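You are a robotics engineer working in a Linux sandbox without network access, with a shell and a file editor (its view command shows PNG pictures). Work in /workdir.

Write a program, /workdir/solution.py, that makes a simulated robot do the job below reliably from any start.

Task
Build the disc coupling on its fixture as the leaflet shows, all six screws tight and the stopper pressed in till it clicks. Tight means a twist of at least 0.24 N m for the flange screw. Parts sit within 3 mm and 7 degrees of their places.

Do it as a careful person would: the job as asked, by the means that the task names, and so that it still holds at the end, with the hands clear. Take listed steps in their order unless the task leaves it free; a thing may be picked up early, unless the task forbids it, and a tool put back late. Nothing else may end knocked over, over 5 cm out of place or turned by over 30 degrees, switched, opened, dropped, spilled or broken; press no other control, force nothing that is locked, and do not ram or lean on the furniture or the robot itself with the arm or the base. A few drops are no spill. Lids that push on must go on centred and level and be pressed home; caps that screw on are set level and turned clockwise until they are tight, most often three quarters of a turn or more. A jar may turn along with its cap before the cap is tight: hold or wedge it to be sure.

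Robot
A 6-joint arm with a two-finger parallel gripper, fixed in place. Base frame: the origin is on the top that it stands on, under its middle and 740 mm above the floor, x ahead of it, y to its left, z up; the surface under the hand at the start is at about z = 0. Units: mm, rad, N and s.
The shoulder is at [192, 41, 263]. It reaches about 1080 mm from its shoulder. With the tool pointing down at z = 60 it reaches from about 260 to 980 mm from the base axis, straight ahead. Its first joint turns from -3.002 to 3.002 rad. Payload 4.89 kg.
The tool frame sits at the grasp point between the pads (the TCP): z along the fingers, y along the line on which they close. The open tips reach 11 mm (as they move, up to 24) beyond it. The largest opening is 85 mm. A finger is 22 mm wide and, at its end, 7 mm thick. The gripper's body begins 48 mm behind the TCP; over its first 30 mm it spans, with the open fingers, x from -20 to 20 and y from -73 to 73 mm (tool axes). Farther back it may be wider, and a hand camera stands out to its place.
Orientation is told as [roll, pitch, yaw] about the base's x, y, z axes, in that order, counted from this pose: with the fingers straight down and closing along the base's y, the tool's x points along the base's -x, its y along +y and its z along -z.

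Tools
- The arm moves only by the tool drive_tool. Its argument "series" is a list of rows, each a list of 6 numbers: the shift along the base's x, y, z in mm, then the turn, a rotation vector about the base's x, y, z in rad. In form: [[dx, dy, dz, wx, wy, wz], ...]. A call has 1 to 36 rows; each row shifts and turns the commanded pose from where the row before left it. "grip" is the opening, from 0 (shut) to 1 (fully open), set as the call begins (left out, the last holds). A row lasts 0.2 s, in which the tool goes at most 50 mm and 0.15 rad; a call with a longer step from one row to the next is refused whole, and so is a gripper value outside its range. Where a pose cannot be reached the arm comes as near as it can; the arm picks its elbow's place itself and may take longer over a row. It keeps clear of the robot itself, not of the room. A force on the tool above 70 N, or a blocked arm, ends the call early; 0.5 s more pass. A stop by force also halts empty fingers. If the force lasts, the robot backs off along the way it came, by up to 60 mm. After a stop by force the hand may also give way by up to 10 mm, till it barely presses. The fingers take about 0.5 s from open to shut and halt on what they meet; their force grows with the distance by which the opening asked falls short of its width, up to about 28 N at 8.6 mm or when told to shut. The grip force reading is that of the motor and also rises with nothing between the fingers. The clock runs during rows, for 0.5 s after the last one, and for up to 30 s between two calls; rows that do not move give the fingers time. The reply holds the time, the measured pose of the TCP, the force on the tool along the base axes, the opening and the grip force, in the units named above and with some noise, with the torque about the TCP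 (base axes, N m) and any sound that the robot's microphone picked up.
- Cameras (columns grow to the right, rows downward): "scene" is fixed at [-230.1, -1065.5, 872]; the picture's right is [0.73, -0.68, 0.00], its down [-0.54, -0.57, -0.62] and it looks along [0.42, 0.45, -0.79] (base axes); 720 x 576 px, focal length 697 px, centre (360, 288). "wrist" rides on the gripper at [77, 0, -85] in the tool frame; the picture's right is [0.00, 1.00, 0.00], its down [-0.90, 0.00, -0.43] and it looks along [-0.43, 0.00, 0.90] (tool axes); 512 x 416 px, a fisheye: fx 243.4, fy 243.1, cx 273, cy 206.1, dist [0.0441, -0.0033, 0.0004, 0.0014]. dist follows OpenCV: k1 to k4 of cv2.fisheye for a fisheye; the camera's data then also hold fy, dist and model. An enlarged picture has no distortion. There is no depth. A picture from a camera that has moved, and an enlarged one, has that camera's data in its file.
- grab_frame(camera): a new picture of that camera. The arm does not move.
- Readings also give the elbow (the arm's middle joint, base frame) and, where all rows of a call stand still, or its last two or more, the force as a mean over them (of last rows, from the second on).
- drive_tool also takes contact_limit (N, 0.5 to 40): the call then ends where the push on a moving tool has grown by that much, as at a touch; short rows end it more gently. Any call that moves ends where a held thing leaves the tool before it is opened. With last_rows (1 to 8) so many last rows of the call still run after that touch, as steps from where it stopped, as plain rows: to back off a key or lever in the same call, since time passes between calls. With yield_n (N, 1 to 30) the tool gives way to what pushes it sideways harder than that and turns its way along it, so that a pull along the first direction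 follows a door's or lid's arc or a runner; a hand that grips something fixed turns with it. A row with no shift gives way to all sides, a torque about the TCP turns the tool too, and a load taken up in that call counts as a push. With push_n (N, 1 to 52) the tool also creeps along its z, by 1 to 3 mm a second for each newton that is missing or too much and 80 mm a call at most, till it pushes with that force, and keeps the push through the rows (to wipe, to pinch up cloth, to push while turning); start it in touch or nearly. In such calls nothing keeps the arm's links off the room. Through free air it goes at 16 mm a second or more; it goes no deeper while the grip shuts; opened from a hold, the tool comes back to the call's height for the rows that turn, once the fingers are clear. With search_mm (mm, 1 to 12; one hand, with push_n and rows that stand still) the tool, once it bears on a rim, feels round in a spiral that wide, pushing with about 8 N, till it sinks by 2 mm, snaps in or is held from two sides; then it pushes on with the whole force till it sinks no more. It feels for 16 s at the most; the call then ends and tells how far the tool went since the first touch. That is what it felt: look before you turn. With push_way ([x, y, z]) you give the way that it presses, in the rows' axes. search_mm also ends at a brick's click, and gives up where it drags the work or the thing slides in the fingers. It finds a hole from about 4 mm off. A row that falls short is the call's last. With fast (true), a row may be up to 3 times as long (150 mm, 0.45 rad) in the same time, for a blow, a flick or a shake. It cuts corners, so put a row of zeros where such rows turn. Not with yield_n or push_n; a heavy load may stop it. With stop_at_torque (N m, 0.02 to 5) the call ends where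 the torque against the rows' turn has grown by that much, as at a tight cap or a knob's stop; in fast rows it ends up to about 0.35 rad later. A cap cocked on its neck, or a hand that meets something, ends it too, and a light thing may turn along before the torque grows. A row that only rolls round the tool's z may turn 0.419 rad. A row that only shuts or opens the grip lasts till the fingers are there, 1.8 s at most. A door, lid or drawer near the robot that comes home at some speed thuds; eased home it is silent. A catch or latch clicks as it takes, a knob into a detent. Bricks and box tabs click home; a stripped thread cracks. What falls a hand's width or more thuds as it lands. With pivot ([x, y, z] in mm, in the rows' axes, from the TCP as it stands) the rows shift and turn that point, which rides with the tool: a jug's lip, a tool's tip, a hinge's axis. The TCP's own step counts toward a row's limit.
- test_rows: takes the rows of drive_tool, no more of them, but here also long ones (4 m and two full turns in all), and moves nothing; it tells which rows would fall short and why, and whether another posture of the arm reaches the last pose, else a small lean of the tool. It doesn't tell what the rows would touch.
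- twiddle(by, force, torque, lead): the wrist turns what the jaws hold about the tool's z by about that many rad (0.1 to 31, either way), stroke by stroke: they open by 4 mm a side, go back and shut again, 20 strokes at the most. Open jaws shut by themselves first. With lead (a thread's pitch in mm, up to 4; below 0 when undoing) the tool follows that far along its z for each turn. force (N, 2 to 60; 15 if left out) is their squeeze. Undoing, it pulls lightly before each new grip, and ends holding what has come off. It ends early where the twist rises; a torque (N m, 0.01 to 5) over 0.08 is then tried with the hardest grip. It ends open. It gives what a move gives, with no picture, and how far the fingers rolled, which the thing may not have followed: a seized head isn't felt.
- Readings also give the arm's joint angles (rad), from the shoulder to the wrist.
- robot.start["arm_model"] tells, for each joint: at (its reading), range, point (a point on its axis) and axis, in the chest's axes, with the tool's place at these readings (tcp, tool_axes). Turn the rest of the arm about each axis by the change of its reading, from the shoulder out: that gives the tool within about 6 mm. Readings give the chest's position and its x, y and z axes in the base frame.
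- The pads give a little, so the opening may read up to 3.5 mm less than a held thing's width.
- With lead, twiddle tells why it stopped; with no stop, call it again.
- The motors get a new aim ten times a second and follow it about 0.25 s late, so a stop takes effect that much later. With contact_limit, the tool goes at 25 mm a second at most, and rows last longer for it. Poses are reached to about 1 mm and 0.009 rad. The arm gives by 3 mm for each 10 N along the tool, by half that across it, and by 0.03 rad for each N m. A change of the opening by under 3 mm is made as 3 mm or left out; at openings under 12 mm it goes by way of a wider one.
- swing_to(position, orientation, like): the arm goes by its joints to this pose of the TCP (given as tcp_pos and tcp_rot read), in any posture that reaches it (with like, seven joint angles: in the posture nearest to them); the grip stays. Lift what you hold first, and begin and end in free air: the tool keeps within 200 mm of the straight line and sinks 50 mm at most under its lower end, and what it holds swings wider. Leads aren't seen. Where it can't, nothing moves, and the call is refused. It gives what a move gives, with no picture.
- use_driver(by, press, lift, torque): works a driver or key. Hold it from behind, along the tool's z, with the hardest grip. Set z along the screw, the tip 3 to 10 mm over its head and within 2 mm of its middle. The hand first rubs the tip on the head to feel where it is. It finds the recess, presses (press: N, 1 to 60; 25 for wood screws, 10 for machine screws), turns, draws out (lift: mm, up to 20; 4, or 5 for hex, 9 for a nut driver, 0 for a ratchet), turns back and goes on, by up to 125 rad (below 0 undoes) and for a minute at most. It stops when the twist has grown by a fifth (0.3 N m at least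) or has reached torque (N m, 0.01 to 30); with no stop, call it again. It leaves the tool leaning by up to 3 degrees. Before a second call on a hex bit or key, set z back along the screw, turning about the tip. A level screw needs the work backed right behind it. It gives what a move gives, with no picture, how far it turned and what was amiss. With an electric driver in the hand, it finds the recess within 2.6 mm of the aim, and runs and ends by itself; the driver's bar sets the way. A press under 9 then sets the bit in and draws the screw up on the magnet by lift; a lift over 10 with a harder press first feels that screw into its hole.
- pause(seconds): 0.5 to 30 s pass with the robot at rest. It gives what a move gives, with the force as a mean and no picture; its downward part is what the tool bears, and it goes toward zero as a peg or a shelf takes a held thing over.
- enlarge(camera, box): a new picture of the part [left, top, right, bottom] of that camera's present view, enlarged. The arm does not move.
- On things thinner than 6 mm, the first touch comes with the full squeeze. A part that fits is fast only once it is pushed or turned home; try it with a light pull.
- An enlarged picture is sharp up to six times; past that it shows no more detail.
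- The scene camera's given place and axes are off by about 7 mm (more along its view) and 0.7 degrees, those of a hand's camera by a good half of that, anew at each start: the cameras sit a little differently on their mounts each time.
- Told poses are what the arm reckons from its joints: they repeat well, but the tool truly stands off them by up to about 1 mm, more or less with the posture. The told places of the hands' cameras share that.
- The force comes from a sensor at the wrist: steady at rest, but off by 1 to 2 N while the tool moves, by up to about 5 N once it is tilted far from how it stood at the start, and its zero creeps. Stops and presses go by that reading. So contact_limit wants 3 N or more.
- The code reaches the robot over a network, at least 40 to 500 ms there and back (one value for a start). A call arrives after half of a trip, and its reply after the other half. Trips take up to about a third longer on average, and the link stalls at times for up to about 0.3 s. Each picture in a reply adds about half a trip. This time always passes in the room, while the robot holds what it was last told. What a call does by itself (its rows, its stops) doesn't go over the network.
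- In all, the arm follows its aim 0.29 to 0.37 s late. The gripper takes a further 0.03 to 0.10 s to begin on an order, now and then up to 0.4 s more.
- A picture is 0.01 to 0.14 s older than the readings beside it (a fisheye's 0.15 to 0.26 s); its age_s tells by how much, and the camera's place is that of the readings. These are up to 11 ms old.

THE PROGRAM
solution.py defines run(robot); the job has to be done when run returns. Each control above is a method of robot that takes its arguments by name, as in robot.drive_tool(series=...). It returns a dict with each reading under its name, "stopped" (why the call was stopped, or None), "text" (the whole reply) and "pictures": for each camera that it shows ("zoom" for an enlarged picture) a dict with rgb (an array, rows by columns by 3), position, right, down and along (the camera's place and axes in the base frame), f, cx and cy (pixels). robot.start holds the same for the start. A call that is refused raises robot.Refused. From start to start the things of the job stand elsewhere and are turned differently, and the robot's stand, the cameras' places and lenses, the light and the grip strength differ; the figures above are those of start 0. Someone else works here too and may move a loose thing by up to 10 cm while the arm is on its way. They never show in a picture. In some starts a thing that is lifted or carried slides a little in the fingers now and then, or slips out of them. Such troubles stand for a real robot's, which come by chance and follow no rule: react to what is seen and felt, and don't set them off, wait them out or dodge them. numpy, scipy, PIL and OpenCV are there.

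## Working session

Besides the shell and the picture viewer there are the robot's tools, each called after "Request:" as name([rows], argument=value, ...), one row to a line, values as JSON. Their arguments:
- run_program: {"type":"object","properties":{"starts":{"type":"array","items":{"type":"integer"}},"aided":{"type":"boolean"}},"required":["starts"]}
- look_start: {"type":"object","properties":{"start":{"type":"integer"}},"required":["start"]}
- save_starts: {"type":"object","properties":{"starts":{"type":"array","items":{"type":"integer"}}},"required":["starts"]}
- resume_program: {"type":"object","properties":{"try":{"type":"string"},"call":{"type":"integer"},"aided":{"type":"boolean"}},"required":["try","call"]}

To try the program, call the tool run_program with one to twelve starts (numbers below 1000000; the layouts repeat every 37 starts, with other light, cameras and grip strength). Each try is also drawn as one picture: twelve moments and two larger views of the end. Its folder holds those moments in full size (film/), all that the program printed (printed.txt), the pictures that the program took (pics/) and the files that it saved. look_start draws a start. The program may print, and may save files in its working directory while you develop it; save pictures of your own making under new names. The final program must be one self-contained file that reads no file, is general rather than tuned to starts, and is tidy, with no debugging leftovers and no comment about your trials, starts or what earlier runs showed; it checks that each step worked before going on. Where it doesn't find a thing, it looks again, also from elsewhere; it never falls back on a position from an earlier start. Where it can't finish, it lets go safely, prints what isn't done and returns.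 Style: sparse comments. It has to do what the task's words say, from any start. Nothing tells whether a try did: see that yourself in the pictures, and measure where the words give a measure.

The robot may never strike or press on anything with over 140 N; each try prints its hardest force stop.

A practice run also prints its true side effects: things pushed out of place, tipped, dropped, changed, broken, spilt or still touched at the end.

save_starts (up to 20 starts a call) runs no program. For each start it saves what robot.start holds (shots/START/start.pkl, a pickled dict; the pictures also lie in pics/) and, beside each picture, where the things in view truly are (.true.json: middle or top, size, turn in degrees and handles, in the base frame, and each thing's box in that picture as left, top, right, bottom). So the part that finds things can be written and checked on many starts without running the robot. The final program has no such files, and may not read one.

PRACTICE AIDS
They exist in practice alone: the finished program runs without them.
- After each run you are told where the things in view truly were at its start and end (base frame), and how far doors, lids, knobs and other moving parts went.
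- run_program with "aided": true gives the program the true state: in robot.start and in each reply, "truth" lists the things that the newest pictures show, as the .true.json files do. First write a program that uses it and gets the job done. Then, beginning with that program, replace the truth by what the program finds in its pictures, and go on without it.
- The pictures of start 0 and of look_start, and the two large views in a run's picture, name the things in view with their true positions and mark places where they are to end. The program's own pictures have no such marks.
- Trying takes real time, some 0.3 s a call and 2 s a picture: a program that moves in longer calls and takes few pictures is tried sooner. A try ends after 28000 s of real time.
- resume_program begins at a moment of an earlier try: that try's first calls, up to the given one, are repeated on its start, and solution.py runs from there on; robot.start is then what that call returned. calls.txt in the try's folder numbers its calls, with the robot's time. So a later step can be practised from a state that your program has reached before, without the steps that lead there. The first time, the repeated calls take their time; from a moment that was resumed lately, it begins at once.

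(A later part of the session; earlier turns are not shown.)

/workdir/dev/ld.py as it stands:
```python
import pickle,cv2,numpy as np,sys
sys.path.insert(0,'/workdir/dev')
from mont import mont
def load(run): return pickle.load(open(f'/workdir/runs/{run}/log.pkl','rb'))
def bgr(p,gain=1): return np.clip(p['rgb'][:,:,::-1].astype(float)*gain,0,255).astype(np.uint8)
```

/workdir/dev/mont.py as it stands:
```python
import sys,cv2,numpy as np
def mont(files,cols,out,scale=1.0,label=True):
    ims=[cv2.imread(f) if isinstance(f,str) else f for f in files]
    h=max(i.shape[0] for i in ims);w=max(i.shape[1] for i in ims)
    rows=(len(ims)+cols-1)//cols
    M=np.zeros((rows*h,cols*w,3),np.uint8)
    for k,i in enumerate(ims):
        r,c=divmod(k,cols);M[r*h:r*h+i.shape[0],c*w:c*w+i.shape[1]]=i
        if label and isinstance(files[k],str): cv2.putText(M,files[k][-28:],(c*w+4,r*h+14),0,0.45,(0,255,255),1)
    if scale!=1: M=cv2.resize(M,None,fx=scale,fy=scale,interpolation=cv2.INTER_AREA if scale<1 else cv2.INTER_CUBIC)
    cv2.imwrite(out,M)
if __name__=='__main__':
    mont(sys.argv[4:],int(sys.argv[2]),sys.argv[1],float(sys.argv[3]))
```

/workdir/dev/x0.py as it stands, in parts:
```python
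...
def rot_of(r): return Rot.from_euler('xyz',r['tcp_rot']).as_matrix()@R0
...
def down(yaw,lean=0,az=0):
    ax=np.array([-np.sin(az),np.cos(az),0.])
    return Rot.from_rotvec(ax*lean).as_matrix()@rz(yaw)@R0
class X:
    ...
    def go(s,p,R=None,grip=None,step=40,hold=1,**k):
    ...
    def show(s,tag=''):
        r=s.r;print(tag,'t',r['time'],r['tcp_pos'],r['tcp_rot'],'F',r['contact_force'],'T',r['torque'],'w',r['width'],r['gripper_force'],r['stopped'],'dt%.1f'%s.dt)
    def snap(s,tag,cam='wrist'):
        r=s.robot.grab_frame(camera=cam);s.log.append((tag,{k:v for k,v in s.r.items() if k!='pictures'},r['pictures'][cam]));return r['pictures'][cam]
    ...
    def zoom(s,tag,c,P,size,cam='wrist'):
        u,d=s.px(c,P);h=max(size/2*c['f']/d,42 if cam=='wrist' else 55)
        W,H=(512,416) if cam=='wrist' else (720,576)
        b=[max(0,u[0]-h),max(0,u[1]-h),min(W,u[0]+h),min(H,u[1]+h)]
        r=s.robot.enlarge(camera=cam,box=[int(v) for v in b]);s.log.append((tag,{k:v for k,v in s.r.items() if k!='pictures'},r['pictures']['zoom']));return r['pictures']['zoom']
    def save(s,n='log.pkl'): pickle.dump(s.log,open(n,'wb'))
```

View /workdir/v/a.png

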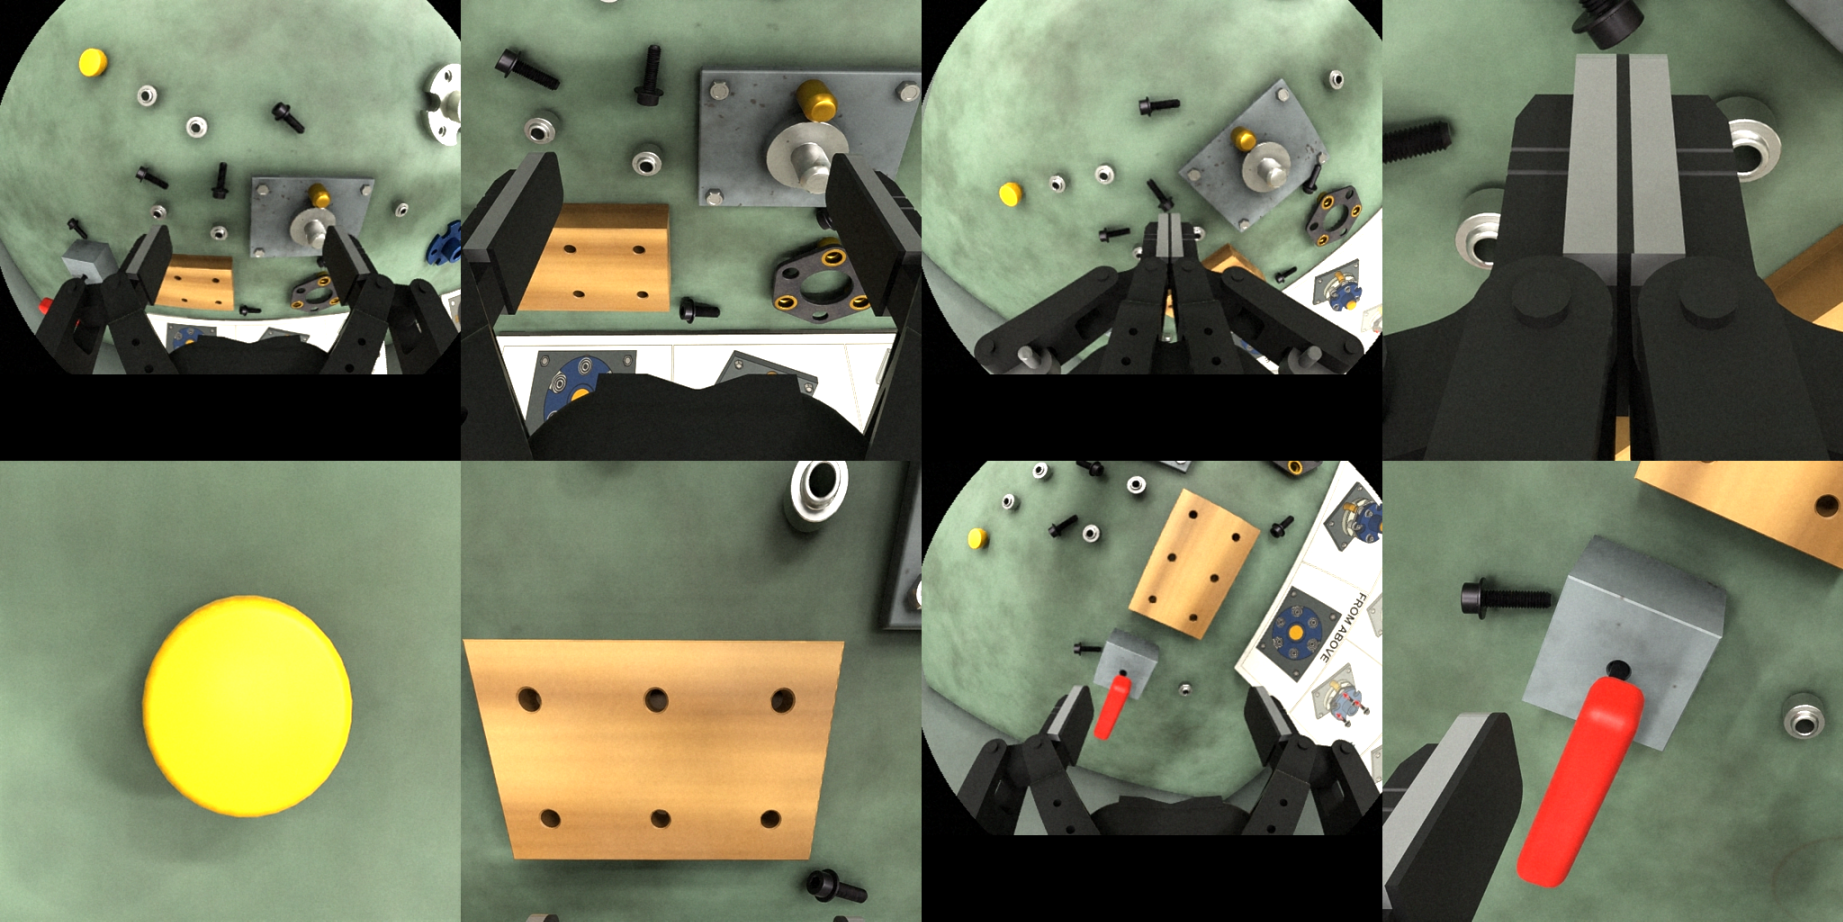

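```bash
cd /workdir; cat dev/x0.py > solution.py; cat >> solution.py <<'E'
def run(robot):
    x=X(robot);t0=time.time()
    sc=robot.start['pictures']['scene']
    x.go([250,-640,200],down(0))
    for g in (1,0.75,0.5,0.25,0.0):
        x.go(x.p,grip=g,hold=5);x.show('g');c=x.snap('gw')
        w=x.r['width']
        for sy in ((-1,1) if g>0.3 else (0,)):
            x.zoom('finger',c,x.p+x.R@np.array([11,sy*(w/2+3),-3 if g==1 else 3]),45)
    x.go(x.p,grip=1)
    for n,P,sz,h in (('fix',[257,-645,15],140,110),('rack',[345,-785,25],150,120)):
        x.go([*P[:2],h])
        for yaw in (0,1,0,-1,-2,-3,-3.9,-2,0):
            x.go([*P[:2],h],down(yaw),hold=3)
            c=x.snap(n+'_f');x.zoom(n,c,P,sz)
    things={'fix':([257,-645,22],70,(0.,-1.57)),'thick':([115,-493,16],100,(0.,-1.57)),'thin':([322,-387,16],100,(0.,-1.57)),'disc':([394,-613,6],100,(0.,-0.8)),'bush':([128,-809,8],30,(0.,-1.57)),'screw':([153,-682,7],45,(0.,-1.0,-2.5)),'stop':([89,-865,9],35,(0.,-1.57))}
    for n,(P,sz,yaws) in things.items():
        P=np.array(P,float)
        for yaw in yaws:
            x.go([*x.p[:2],130],down(yaw));R=down(yaw)
            az=yaw
            R=down(yaw,-0.45,az)
            p=P+[0,0,48]-np.array([np.cos(az),np.sin(az),0])*(75 if sz>60 else 50)
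            if n in('fix','disc'): p[2]+=25
            x.go([*p[:2],130],R);x.go(p,R,hold=3,contact_limit=8);x.show(n)
            c=x.snap(n+'_f');x.zoom(n+'_o',c,P,sz)
    for p,yaw in (([300,-830,160],-1.3),([230,-860,140],-0.6),([360,-800,160],-1.6),([200,-860,80],-0.5)):
        x.go([*x.p[:2],170],down(yaw));x.go([*p[:2],170]);x.go(p,down(yaw),hold=3);x.show('key')
        c=x.snap('key_f');x.zoom('key',c,[335,-945,55],150)
    x.go([*x.p[:2],200]);x.go([230,-640,380],down(0),hold=3);x.snap('top');x.go([230,-640,380],down(-1.57),hold=3);x.snap('top');x.go([330,-640,380],down(0),hold=3);x.snap('top')
    x.save();print('real',time.time()-t0)
E
```

```text
(no output)
```

Request:
run_program(starts=[0])

```text
start 0: the program ran to its end; ended at 333 s after 178 calls; force stops 0; side effects: none; picture: runs/005_start0/film.png
truly, at the start (base frame, mm): thick lobed hub middle [115.0, -493.0, 16.0], turned -115.0 degrees; flex disc middle [394.0, -613.0, 6.0], turned -89.0 degrees; thin lobed hub middle [322.0, -387.0, 16.0], turned 75.0 degrees; spacer bush middle [248.0, -815.0, 8.0], turned -18.0 degrees; spacer bush middle [128.0, -809.0, 8.0], turned -124.0 degrees; spacer bush middle [245.0, -536.0, 8.0], turned -100.0 degrees; spacer bush middle [272.0, -750.0, 8.0], turned -147.0 degrees; spacer bush middle [427.0, -951.0, 8.0], turned -162.0 degrees; spacer bush middle [159.0, -764.0, 8.0], turned 65.0 degrees; flange screw middle [432.0, -712.0, 7.0], turned 110.0 degrees; flange screw middle [211.0, -816.0, 7.0], turned -21.0 degrees; flange screw middle [314.0, -615.0, 11.0], turned -62.0 degrees; flange screw middle [153.0, -682.0, 7.0], turned 123.0 degrees; flange screw middle [287.0, -951.0, 7.0], turned -26.0 degrees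; flange screw middle [212.0, -745.0, 7.0], turned -116.0 degrees; bore stopper middle [89.0, -865.0, 9.0], turned -16.0 degrees
truly, at the end (base frame, mm): thick lobed hub middle [115.0, -493.0, 16.0], turned -115.0 degrees; flex disc middle [394.0, -613.0, 6.0], turned -89.0 degrees; thin lobed hub middle [322.0, -387.0, 16.0], turned 75.0 degrees; spacer bush middle [248.0, -815.0, 8.0], turned -18.0 degrees; spacer bush middle [128.0, -809.0, 8.0], turned -124.0 degrees; spacer bush middle [245.0, -536.0, 8.0], turned -100.0 degrees; spacer bush middle [272.0, -750.0, 8.0], turned -147.0 degrees; spacer bush middle [427.0, -951.0, 8.0], turned -162.0 degrees; spacer bush middle [159.0, -764.0, 8.0], turned 65.0 degrees; flange screw middle [432.0, -712.0, 7.0], turned 110.0 degrees; flange screw middle [211.0, -816.0, 7.0], turned -21.0 degrees; flange screw middle [314.0, -615.0, 11.0], turned -62.0 degrees; flange screw middle [153.0, -682.0, 7.0], turned 123.0 degrees; flange screw middle [287.0, -951.0, 7.0], turned -26.0 degrees; flange screw middle [212.0, -745.0, 7.0], turned -116.0 degrees; bore stopper middle [89.0, -865.0, 9.0], turned -16.0 degrees
.1, -0.3] T [0.01, -0.01, -0.01] w 21.1 0.1 None dt1.2
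g t 22.7 [250.1, -639.8, 199.6] [0.0, 0.0, 0.0] F [0.4, 0.2, -0.3] T [-0.03, 0.07, -0.01] w 0.0 20.9 None dt1.1
fix t 125.8 [181.8, -645.2, 95.4] [0.0, -0.447, 0.002] F [-0.8, 0.0, 0.5] T [0.02, -0.1, -0.02] w 85.1 0.1 None dt1.3
fix t 136.2 [256.8, -570.1, 94.6] [-0.005, -0.447, -1.569] F [-2.8, -1.7, 0.6] T [0.23, -0.32, 0.21] w 85.1 0.0 None dt1.9
thick t 144.8 [99.9, -514.7, 130.0] [0.002, -0.321, -0.002] F [-0.7, 0.0, 0.4] T [0.02, -0.09, -0.04] w 85.1 0.0 None dt0.6
thick t 156.5 [115.5, -417.1, 63.8] [0.003, -0.449, -1.574] F [-3.2, -1.8, 0.3] T [0.23, -0.39, 0.23] w 85.1 0.1 None dt2.0
thin t 162.1 [115.0, -418.0, 70.2] [-0.035, -0.415, -1.41] F [-3.0, -1.4, -0.2] T [0.15, -0.37, 0.2] w 85.1 0.2 None dt0.8
thin t 172.6 [321.9, -312.5, 63.8] [0.0, -0.449, -1.574] F [-3.1, -2.2, 0.2] T [0.25, -0.37, 0.22] w 85.1 0.1 None dt2.2
disc t 184.7 [319.1, -613.0, 79.4] [0.0, -0.45, -0.002] F [-0.7, 0.1, 0.2] T [-0.01, -0.09, -0.03] w 85.1 0.2 None dt1.7
disc t 194.8 [341.8, -559.3, 79.2] [0.0, -0.443, -0.794] F [-2.2, -0.9, 0.3] T [0.12, -0.28, 0.14] w 85.1 0.0 None dt2.1
bush t 207.0 [77.8, -808.6, 56.1] [-0.004, -0.45, 0.002] F [-1.4, 0.5, 0.1] T [-0.06, -0.2, -0.05] w 85.1 0.0 None dt2.2
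bush t 219.2 [127.8, -759.0, 56.6] [0.005, -0.448, -1.571] F [-3.2, -1.4, 0.1] T [0.16, -0.37, 0.23] w 85.1 0.0 None dt1.6
screw t 231.3 [103.1, -681.9, 54.6] [-0.002, -0.454, 0.0] F [-0.8, 0.6, 0.6] T [-0.07, -0.08, -0.06] w 85.1 0.0 None dt1.7
screw t 242.6 [125.8, -639.8, 55.4] [0.0, -0.45, -0.993] F [-3.1, -1.2, 0.4] T [0.15, -0.37, 0.23] w 85.1 0.0 None dt2.2
screw t 254.6 [192.9, -652.3, 55.5] [0.004, -0.452, -2.503] F [-2.0, -0.9, -0.6] T [0.07, -0.19, 0.09] w 85.1 0.0 None dt2.2
stop t 268.4 [38.8, -864.8, 57.7] [0.002, -0.45, -0.002] F [-1.2, 0.1, 0.4] T [0.01, -0.14, -0.03] w 85.1 0.0 None dt1.6
stop t 280.4 [89.2, -814.7, 57.5] [0.0, -0.453, -1.571] F [-2.8, -1.1, 0.5] T [0.14, -0.34, 0.21] w 85.1 0.1 None dt2.3
key t 288.7 [299.7, -830.0, 160.0] [0.005, 0.003, -1.295] F [-0.5, 0.4, -0.2] T [-0.05, -0.07, 0.02] w 85.1 0.0 None dt0.7
key t 296.2 [229.1, -859.7, 140.3] [0.0, 0.0, -0.602] F [-0.5, 0.0, 0.3] T [0.01, -0.07, 0.01] w 85.1 0.0 None dt0.8
key t 305.5 [359.8, -799.8, 159.9] [0.005, 0.0, -1.606] F [-1.0, 0.1, -0.3] T [-0.01, -0.13, 0.02] w 85.1 0.2 None dt0.7
key t 315.6 [200.7, -860.5, 80.2] [-0.005, 0.0, -0.498] F [-0.8, -0.3, 0.1] T [0.03, -0.11, 0.02] w 85.1 0.1 None dt1.0
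real 206.6907503604889
```

```bash
cd /workdir; grep -n "" runs/005_start0/calls.txt | sed -n 84,112p | cut -c1-200; python3 - <<'E'
import sys;sys.path.insert(0,'dev')
from ld import *
L=load('005_start0')
print([(i,t) for i,(t,r,p) in enumerate(L) if not t.endswith('_f')])
for i,(t,r,p) in enumerate(L):
    if t in('thick_o','thin_o') and r['tcp_pos'][2]>66: print(r['text'])
ids=[i for i,(t,r,p) in enumerate(L) if t.endswith('_o')]
ids=[ids[k] for k in (0,3,5,6,8,10,11,13)]+[i for i,(t,r,p) in enumerate(L) if t=='key']
print(ids)
mont([bgr(L[i][2],1.3) for i in ids],4,'v/a.png',0.9)
E
```

```text
84:84 136.2 s drive_tool
85:85 136.6 s grab_frame
86:86 137.4 s enlarge
87:87 141.3 s drive_tool
88:88 143.5 s drive_tool
89:89 144.8 s drive_tool
90:90 145.3 s grab_frame
91:91 146.0 s enlarge
92:92 149.9 s drive_tool
93:93 152.1 s drive_tool
94:94 156.5 s drive_tool
95:95 157.1 s grab_frame
96:96 157.7 s enlarge
97:97 159.4 s drive_tool
98:98 160.8 s drive_tool
99:99 162.1 s drive_tool
100:100 162.5 s grab_frame
101:101 163.3 s enlarge
102:102 165.7 s drive_tool
103:103 168.2 s drive_tool
104:104 172.6 s drive_tool
105:105 173.2 s grab_frame
106:106 173.9 s enlarge
107:107 177.9 s drive_tool
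108:108 180.9 s drive_tool
109:109 184.7 s drive_tool
110:110 185.2 s grab_frame
111:111 185.8 s enlarge
112:112 188.8 s drive_tool
[(0, 'gw'), (1, 'finger'), (2, 'finger'), (3, 'gw'), (4, 'finger'), (5, 'finger'), (6, 'gw'), (7, 'finger'), (8, 'finger'), (9, 'gw'), (10, 'finger'), (11, 'gw'), (12, 'finger'), (14, 'fix'), (16, 'fix'), (18, 'fix'), (20, 'fix'), (22, 'fix'), (24, 'fix'), (26, 'fix'), (28, 'fix'), (30, 'fix'), (32, 'rack'), (34, 'rack'), (36, 'rack'), (38, 'rack'), (40, 'rack'), (42, 'rack'), (44, 'rack'), (46, 'rack'), (48, 'rack'), (50, 'fix_o'), (52, 'fix_o'), (54, 'thick_o'), (56, 'thick_o'), (58, 'thin_o'), (60, 'thin_o'), (62, 'disc_o'), (64, 'disc_o'), (66, 'bush_o'), (68, 'bush_o'), (70, 'screw_o'), (72, 'screw_o'), (74, 'screw_o'), (76, 'stop_o'), (78, 'stop_o'), (80, 'key'), (82, 'key'), (84, 'key'), (86, 'key'), (87, 'top'), (88, 'top'), (89, 'top')]
time: 144.8
tcp_pos: [99.9, -514.7, 130.0]
tcp_rot: [0.002, -0.321, -0.002]
contact_force: [-0.7, 0.0, 0.4]
torque: [0.02, -0.09, -0.04]
width: 85.1
gripper_force: 0.0
joint angles: [-1.904, 0.335, 0.0, 2.084, 2.311, 1.267, -1.92]
elbow: [21.1, -133.9, 663.9]
out of reach, approached as far as the arm can: row 1 (row 1: the arm would meet the robot's body; short by 31.0 mm and 0.035 rad)
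joints allow a turn about the tool's z of: [4.887, -1.047]
chest position: [0.2, -0.0, 262.9]
chest axes: [[1.0, 0.0, 0.0], [0.0, 1.0, 0.0], [0.0, 0.0, 1.0]]
time: 162.1
tcp_pos: [115.0, -418.0, 70.2]
tcp_rot: [-0.035, -0.415, -1.41]
contact_force: [-3.0, -1.4, -0.2]
torque: [0.15, -0.37, 0.2]
width: 85.1
gripper_force: 0.2
joint angles: [-1.85, 0.454, 0.0, 2.646, 3.494, 1.429, -0.405]
elbow: [14.9, -181.0, 645.1]
out of reach, approached as far as the arm can: row 1 (row 1: the arm would meet the robot's body; short by 12.0 mm and 0.122 rad)
joints allow a turn about the tool's z of: [3.316, -2.618]
chest position: [0.2, -0.0, 262.9]
chest axes: [[1.0, 0.0, 0.0], [0.0, 1.0, 0.0], [0.0, 0.0, 1.0]]
[50, 56, 60, 62, 66, 70, 72, 76, 80, 82, 84, 86]
```

View /workdir/v/a.png

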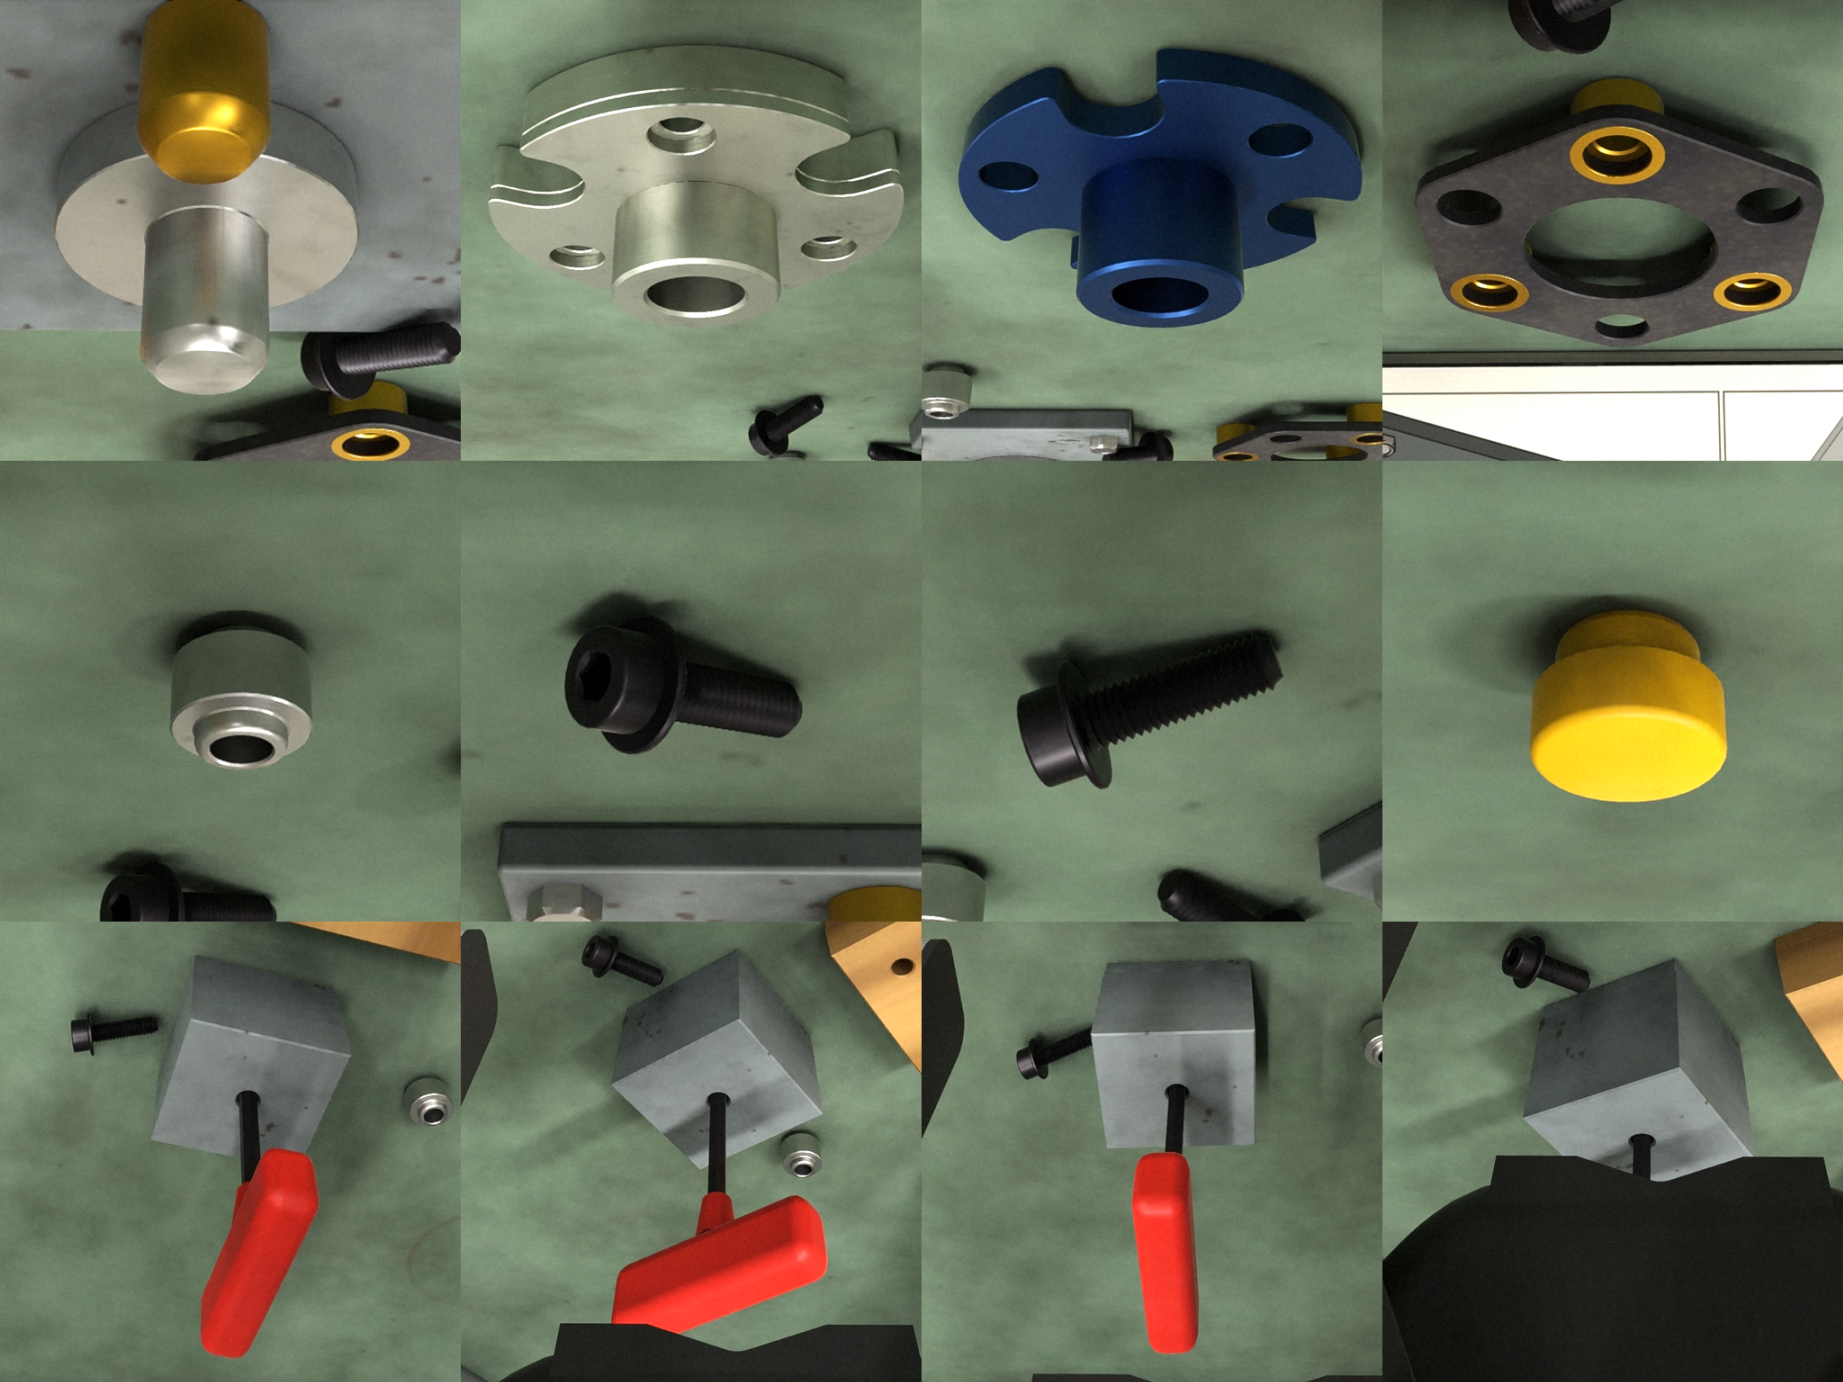

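```bash
cd /workdir
cat > dev/cal0.py <<'E'
import sys;sys.path.insert(0,'dev')
from ld import *
from x0 import rot_of
from scipy.optimize import least_squares
from scipy.spatial.transform import Rotation as Rot
L=load('005_start0')
def cam(p,d=np.zeros(6)):
    R=np.stack([p['right'],p['down'],p['along']],1);u,_,v=np.linalg.svd(R);R=u@v
    return R@Rot.from_rotvec(d[3:]).as_matrix(),p['position']+R@d[:3]
def proj(p,P,d=np.zeros(6)):
    R,t=cam(p,d);q=(P-t)@R;return q[...,:2]/q[...,2:]*p['f']+[p['cx'],p['cy']]
def back(p,uv,z,d=np.zeros(6)):
    R,t=cam(p,d);r=np.c_[(uv-[p['cx'],p['cy']])/p['f'],np.ones(len(uv))]@R.T;return t+r*((z-t[2])/r[:,2:])
if __name__=='__main__':
    M=[]
    for t,r,p in L:
        R=rot_of(r);Rc,tc=cam(p) if t!='grip' else None
        M.append(np.r_[R.T@(tc-r['tcp_pos']),Rot.from_matrix(R.T@Rc).as_rotvec()])
    print('mount',np.mean(M,0),np.std(M,0))
    obs=[]
    for t,r,p in L:
        if t!='rack':continue
        im=p['rgb'].astype(float);g=im[...,0]
        wood=cv2.morphologyEx(((im[...,0]>1.25*im[...,1]*0.95)&(im[...,0]>1.6*im[...,2])).astype(np.uint8),cv2.MORPH_CLOSE,np.ones((35,35),np.uint8))
        bg=cv2.medianBlur(p['rgb'][...,0].copy(),61).astype(float)
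        m=((g<0.7*bg)&(cv2.erode(wood,np.ones((7,7)))>0)).astype(np.uint8)
        n,lab,st,ce=cv2.connectedComponentsWithStats(m)
        uv=np.array([ce[i] for i in range(1,n) if 80<st[i,4]<600])
        W=back(p,uv,25);print(r['tcp_rot'][2],len(uv),np.round(W.mean(0),1))
        obs.append((p,uv,W))
    P0=obs[0][2];print(P0)
    def res(x):
        P=np.c_[x[6:18].reshape(6,2),np.full(6,x[18])];o=[]
        for p,uv,W in obs:
            for a,w in zip(uv,W):
                k=np.argmin(np.linalg.norm(P0-w,axis=1));o+=list(proj(p,P[k],x[:6])-a)
        o.append((x[18]-25)*10)
        return np.array(o)
    s=least_squares(res,np.r_[np.zeros(6),P0[:,:2].ravel(),25]);print(s.x,np.std(s.fun))
    print(np.sqrt(np.diag(np.linalg.inv(s.jac.T@s.jac)))[:6]*np.std(s.fun))
E
python3 dev/cal0.py
```

```text
mount [ 76.8986829   -0.18308688 -84.80327699  -0.34895018  -0.34957339
   1.54336742] [0.24790955 0.19978339 0.17606195 0.00076787 0.00078001 0.00066732]
0.002 8 [ 371.1 -803.3   25. ]
1.002 7 [ 377.9 -805.1   25. ]
-0.002 8 [ 370.9 -803.3   25. ]
-1.003 6 [ 351.7 -803.3   25. ]
-1.998 5 [ 371.8 -836.9   25. ]
-2.995 5 [ 326.7 -804.5   25. ]
2.379 6 [ 343.3 -824.4   25. ]
-2.003 5 [ 371.5 -836.3   25. ]
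-0.002 7 [ 369.5 -793.1   25. ]
[[ 337.11868737 -853.11011621   25.        ]
 [ 337.38671069 -804.197575     25.        ]
 [ 337.68821859 -755.15280813   25.        ]
 [ 382.53694822 -874.39142624   25.        ]
 [ 386.14944484 -853.40100248   25.        ]
 [ 386.50675642 -804.42457634   25.        ]
 [ 386.75242662 -755.36519413   25.        ]
 [ 414.68057379 -726.67063302   25.        ]]Traceback (most recent call last):
  File "/workdir/dev/cal0.py", line 39, in <module>
    s=least_squares(res,np.r_[np.zeros(6),P0[:,:2].ravel(),25]);print(s.x,np.std(s.fun))
    return func(*args, **kwargs)
    vector_fun = VectorFunction(
        fun_wrapped,
    ...<6 lines>...
        workers=workers
    )
    self._update_fun()
    ~~~~~~~~~~~~~~~~^^
    self.f = self.fun_wrapped(xp_copy(self.x))
             ~~~~~~~~~~~~~~~~^^^^^^^^^^^^^^^^^
    return np.atleast_1d(self.fun(x))
                         ~~~~~~~~^^^
    return self.f(x, *self.args, **self.kwargs)
           ~~~~~~^^^^^^^^^^^^^^^^^^^^^^^^^^^^^^
  File "/workdir/dev/cal0.py", line 36, in res
    k=np.argmin(np.linalg.norm(P0-w,axis=1));o+=list(proj(p,P[k],x[:6])-a)
                                                            ~^^^
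IndexError: index 6 is out of bounds for axis 0 with size 6
```

```bash
cd /workdir; python3 - <<'E'
import sys;sys.path.insert(0,'dev')
from cal0 import *
obs=[]
G=np.array([[337.4+49*i,-804.2+49*j] for i in (0,1) for j in (-1,0,1)])
for t,r,p in L:
    if t!='rack':continue
    im=p['rgb'].astype(float);g=im[...,0]
    bg=cv2.medianBlur(p['rgb'][...,0].copy(),61).astype(float)
    m=((g<0.75*bg)).astype(np.uint8)
    n,lab,st,ce=cv2.connectedComponentsWithStats(m)
    uv=np.array([ce[i] for i in range(1,n) if 80<st[i,4]<600 and st[i,4]>0.65*st[i,2]*st[i,3]])
    W=back(p,uv,25)
    D=np.linalg.norm(W[:,None,:2]-G,axis=2);ok=D.min(1)<12
    obs.append((p,uv[ok],D.argmin(1)[ok]))
def res(x):
    P=np.c_[x[6:18].reshape(6,2),np.full(6,x[18])];o=[]
    for p,uv,k in obs:o+=list((proj(p,P[k],x[:6])-uv).ravel())
    o.append((x[18]-25)*10)
    return np.array(o)
s=least_squares(res,np.r_[np.zeros(6),G.ravel(),25],loss='soft_l1');np.set_printoptions(precision=4,suppress=True);print(s.x,np.std(s.fun),[len(o[1]) for o in obs])
d=s.x[:6]
L4=load('004_start0')
def ortho(p,c,z,half,sc):
    g=(np.arange(int(2*half*sc))/sc-half);X,Y=np.meshgrid(g,-g)
    uv=proj(p,np.stack([X+c[0],Y+c[1],X*0+z],-1),d).astype(np.float32)
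    im=cv2.remap(bgr(p,1.1),uv[...,0],uv[...,1],cv2.INTER_CUBIC)
    for k in range(-int(half/10)*10,int(half)+1,10):
        q=int((k+half)*sc);im[q,::3]=(0,0,255);im[::3,q]=(0,0,255)
    return im
mont([ortho(L4[23][2],(115,-493),14,50,6.4),ortho(L4[25][2],(322,-387),8,50,6.4),ortho(L4[29][2],(394,-613),12,50,6.4),ortho(L4[2][2],(257,-645),8,80,4)],2,'v/a.png')
E
```

```text
[  -3.7162    0.6829   17.3378    0.0084    0.0162   -0.0285  339.6097
 -848.3365  338.492  -803.7411  337.3136 -759.4096  383.9792 -846.9315
  383.0403 -802.5442  381.8604 -757.9608   25.0002] 0.9665137234464751 [5, 3, 5, 5, 4, 3, 2, 4, 4]Traceback (most recent call last):
  File "<stdin>", line 30, in <module>
  File "<stdin>", line 28, in ortho
IndexError: index 640 is out of bounds for axis 0 with size 640
```

View /workdir/v/a.png

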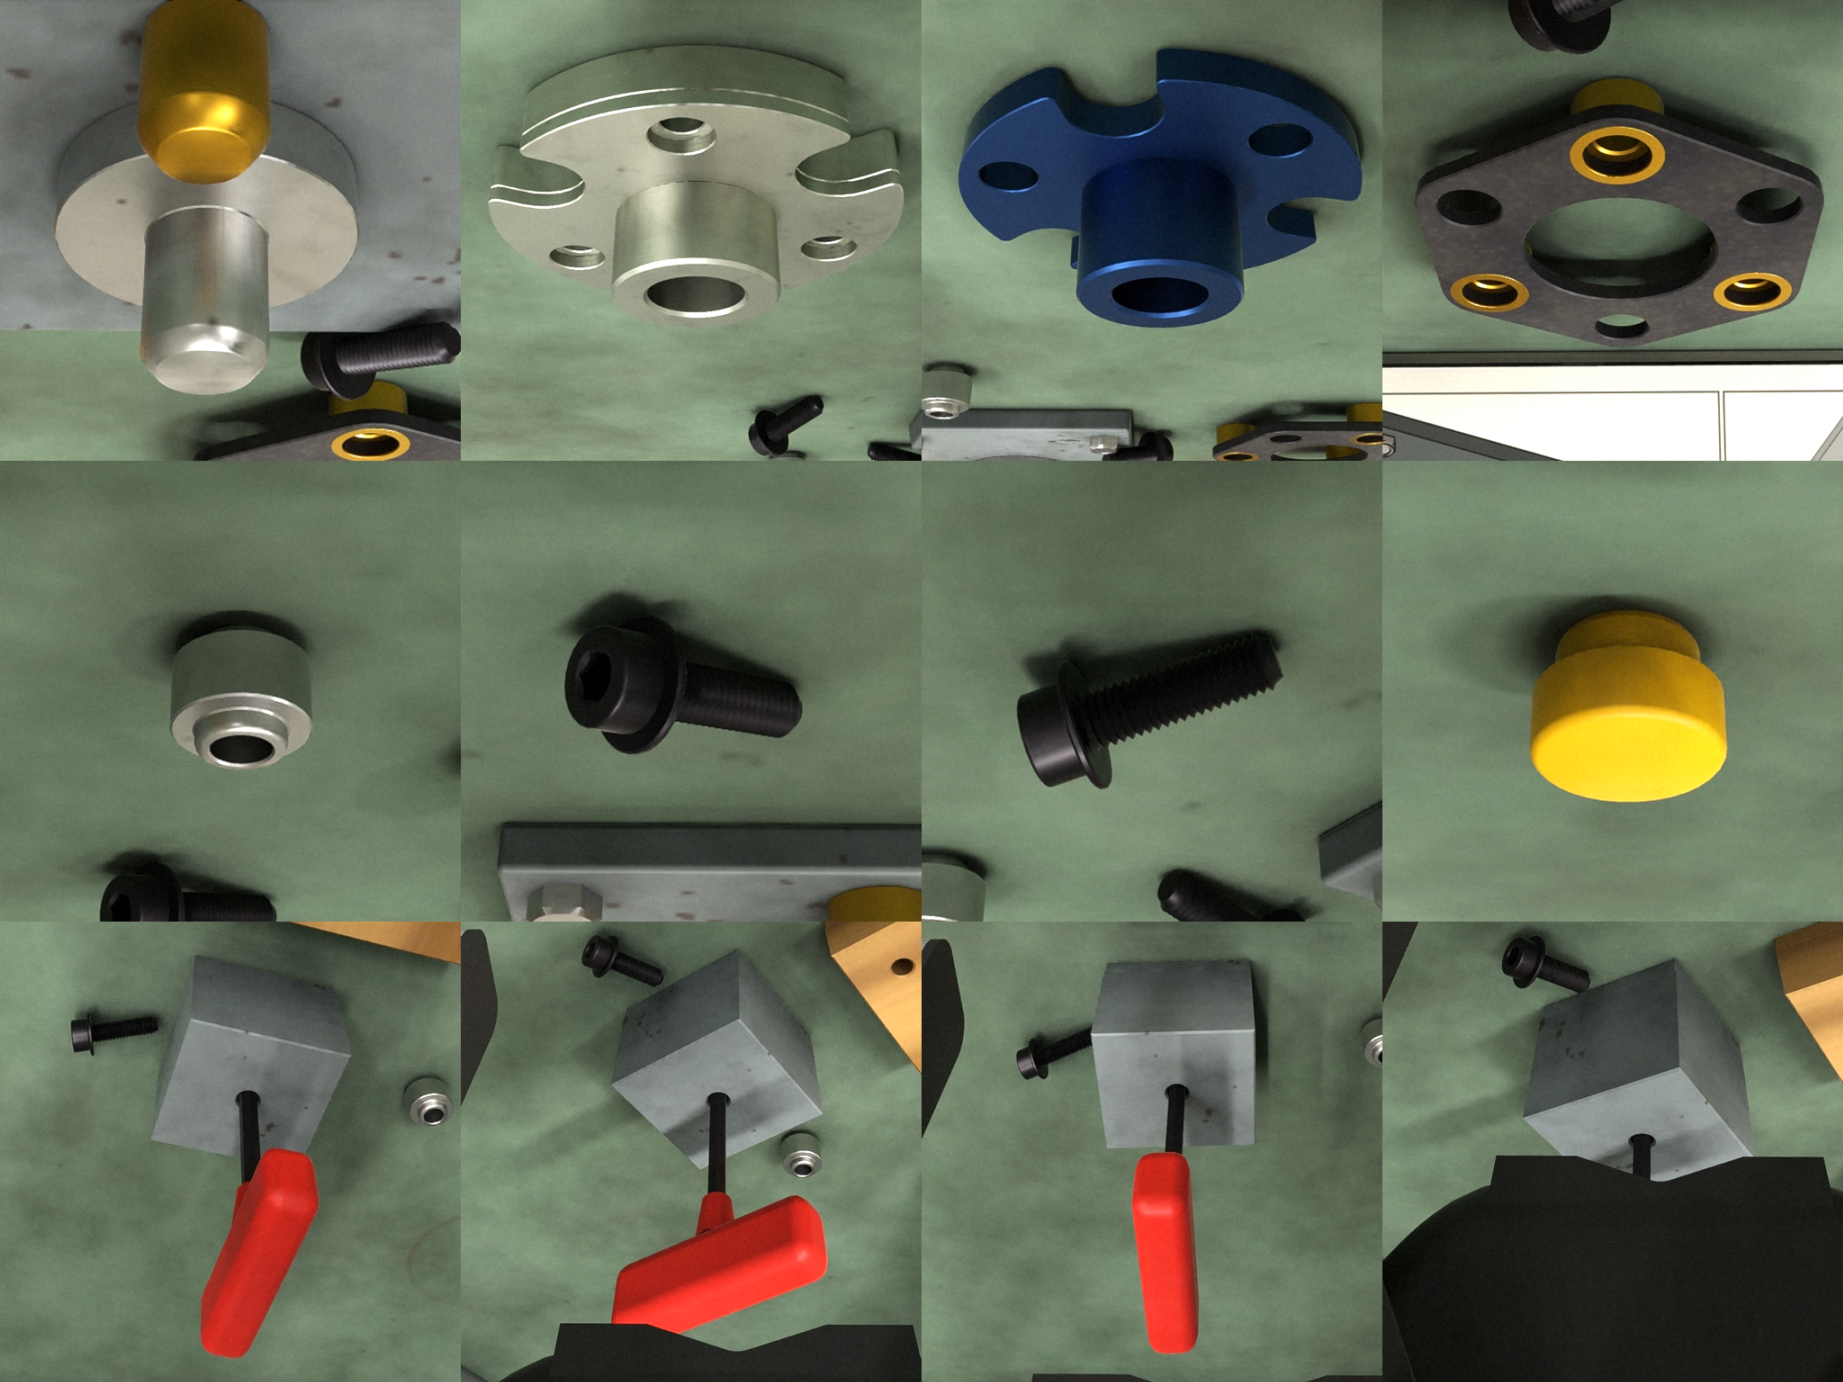

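```bash
cd /workdir; rm v/a.png; python3 - <<'E'
import sys;sys.path.insert(0,'dev')
from cal0 import *
obs=[]
G=np.array([[337.4+49*i,-804.2+49*j] for i in (0,1) for j in (-1,0,1)])
for t,r,p in L:
    if t!='rack':continue
    im=p['rgb'].astype(float);g=im[...,0]
    bg=cv2.medianBlur(p['rgb'][...,0].copy(),61).astype(float)
    m=((g<0.75*bg)).astype(np.uint8)
    n,lab,st,ce=cv2.connectedComponentsWithStats(m)
    uv=np.array([ce[i] for i in range(1,n) if 80<st[i,4]<600 and st[i,4]>0.65*st[i,2]*st[i,3]])
    W=back(p,uv,25)
    D=np.linalg.norm(W[:,None,:2]-G,axis=2);ok=D.min(1)<12
    obs.append((p,uv[ok],D.argmin(1)[ok]))
def res(x):
    P=np.c_[x[6:18].reshape(6,2),np.full(6,x[18])];o=[]
    for p,uv,k in obs:o+=list((proj(p,P[k],x[:6])-uv).ravel())
    o.append((x[18]-25)*10)
    return np.r_[o,x[:3]/2,x[3:6]/0.002]
s=least_squares(res,np.r_[np.zeros(6),G.ravel(),25],loss='soft_l1');np.set_printoptions(precision=4,suppress=True);print(s.x,np.std(s.fun),[len(o[1]) for o in obs])
d=s.x[:6]
L4=load('004_start0')
def ortho(p,c,z,half,sc):
    g=(np.arange(int(2*half*sc))/sc-half);X,Y=np.meshgrid(g,-g)
    uv=proj(p,np.stack([X+c[0],Y+c[1],X*0+z],-1),d).astype(np.float32)
    im=cv2.remap(bgr(p,1.1),uv[...,0],uv[...,1],cv2.INTER_CUBIC)
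    for k in range(-int(half/10)*10,int(half),10):
        q=int((k+half)*sc);im[q,::3]=(0,0,255);im[::3,q]=(0,0,255)
    return im
mont([ortho(L4[23][2],(115,-493),14,50,6),ortho(L4[25][2],(322,-387),8,50,6),ortho(L4[29][2],(394,-613),12,50,6),ortho(L4[2][2],(257,-645),8,75,4)],2,'v/a.png')
E
```

```text
[  -1.128    -0.0586    0.1214    0.0011   -0.0001    0.      336.8635
 -854.2139  337.2412 -805.2426  337.507  -756.631   385.7015 -854.3077
  386.1686 -805.4982  386.4222 -756.5745   25.0003] 1.033577324066727 [5, 3, 5, 5, 4, 3, 2, 4, 4]
```

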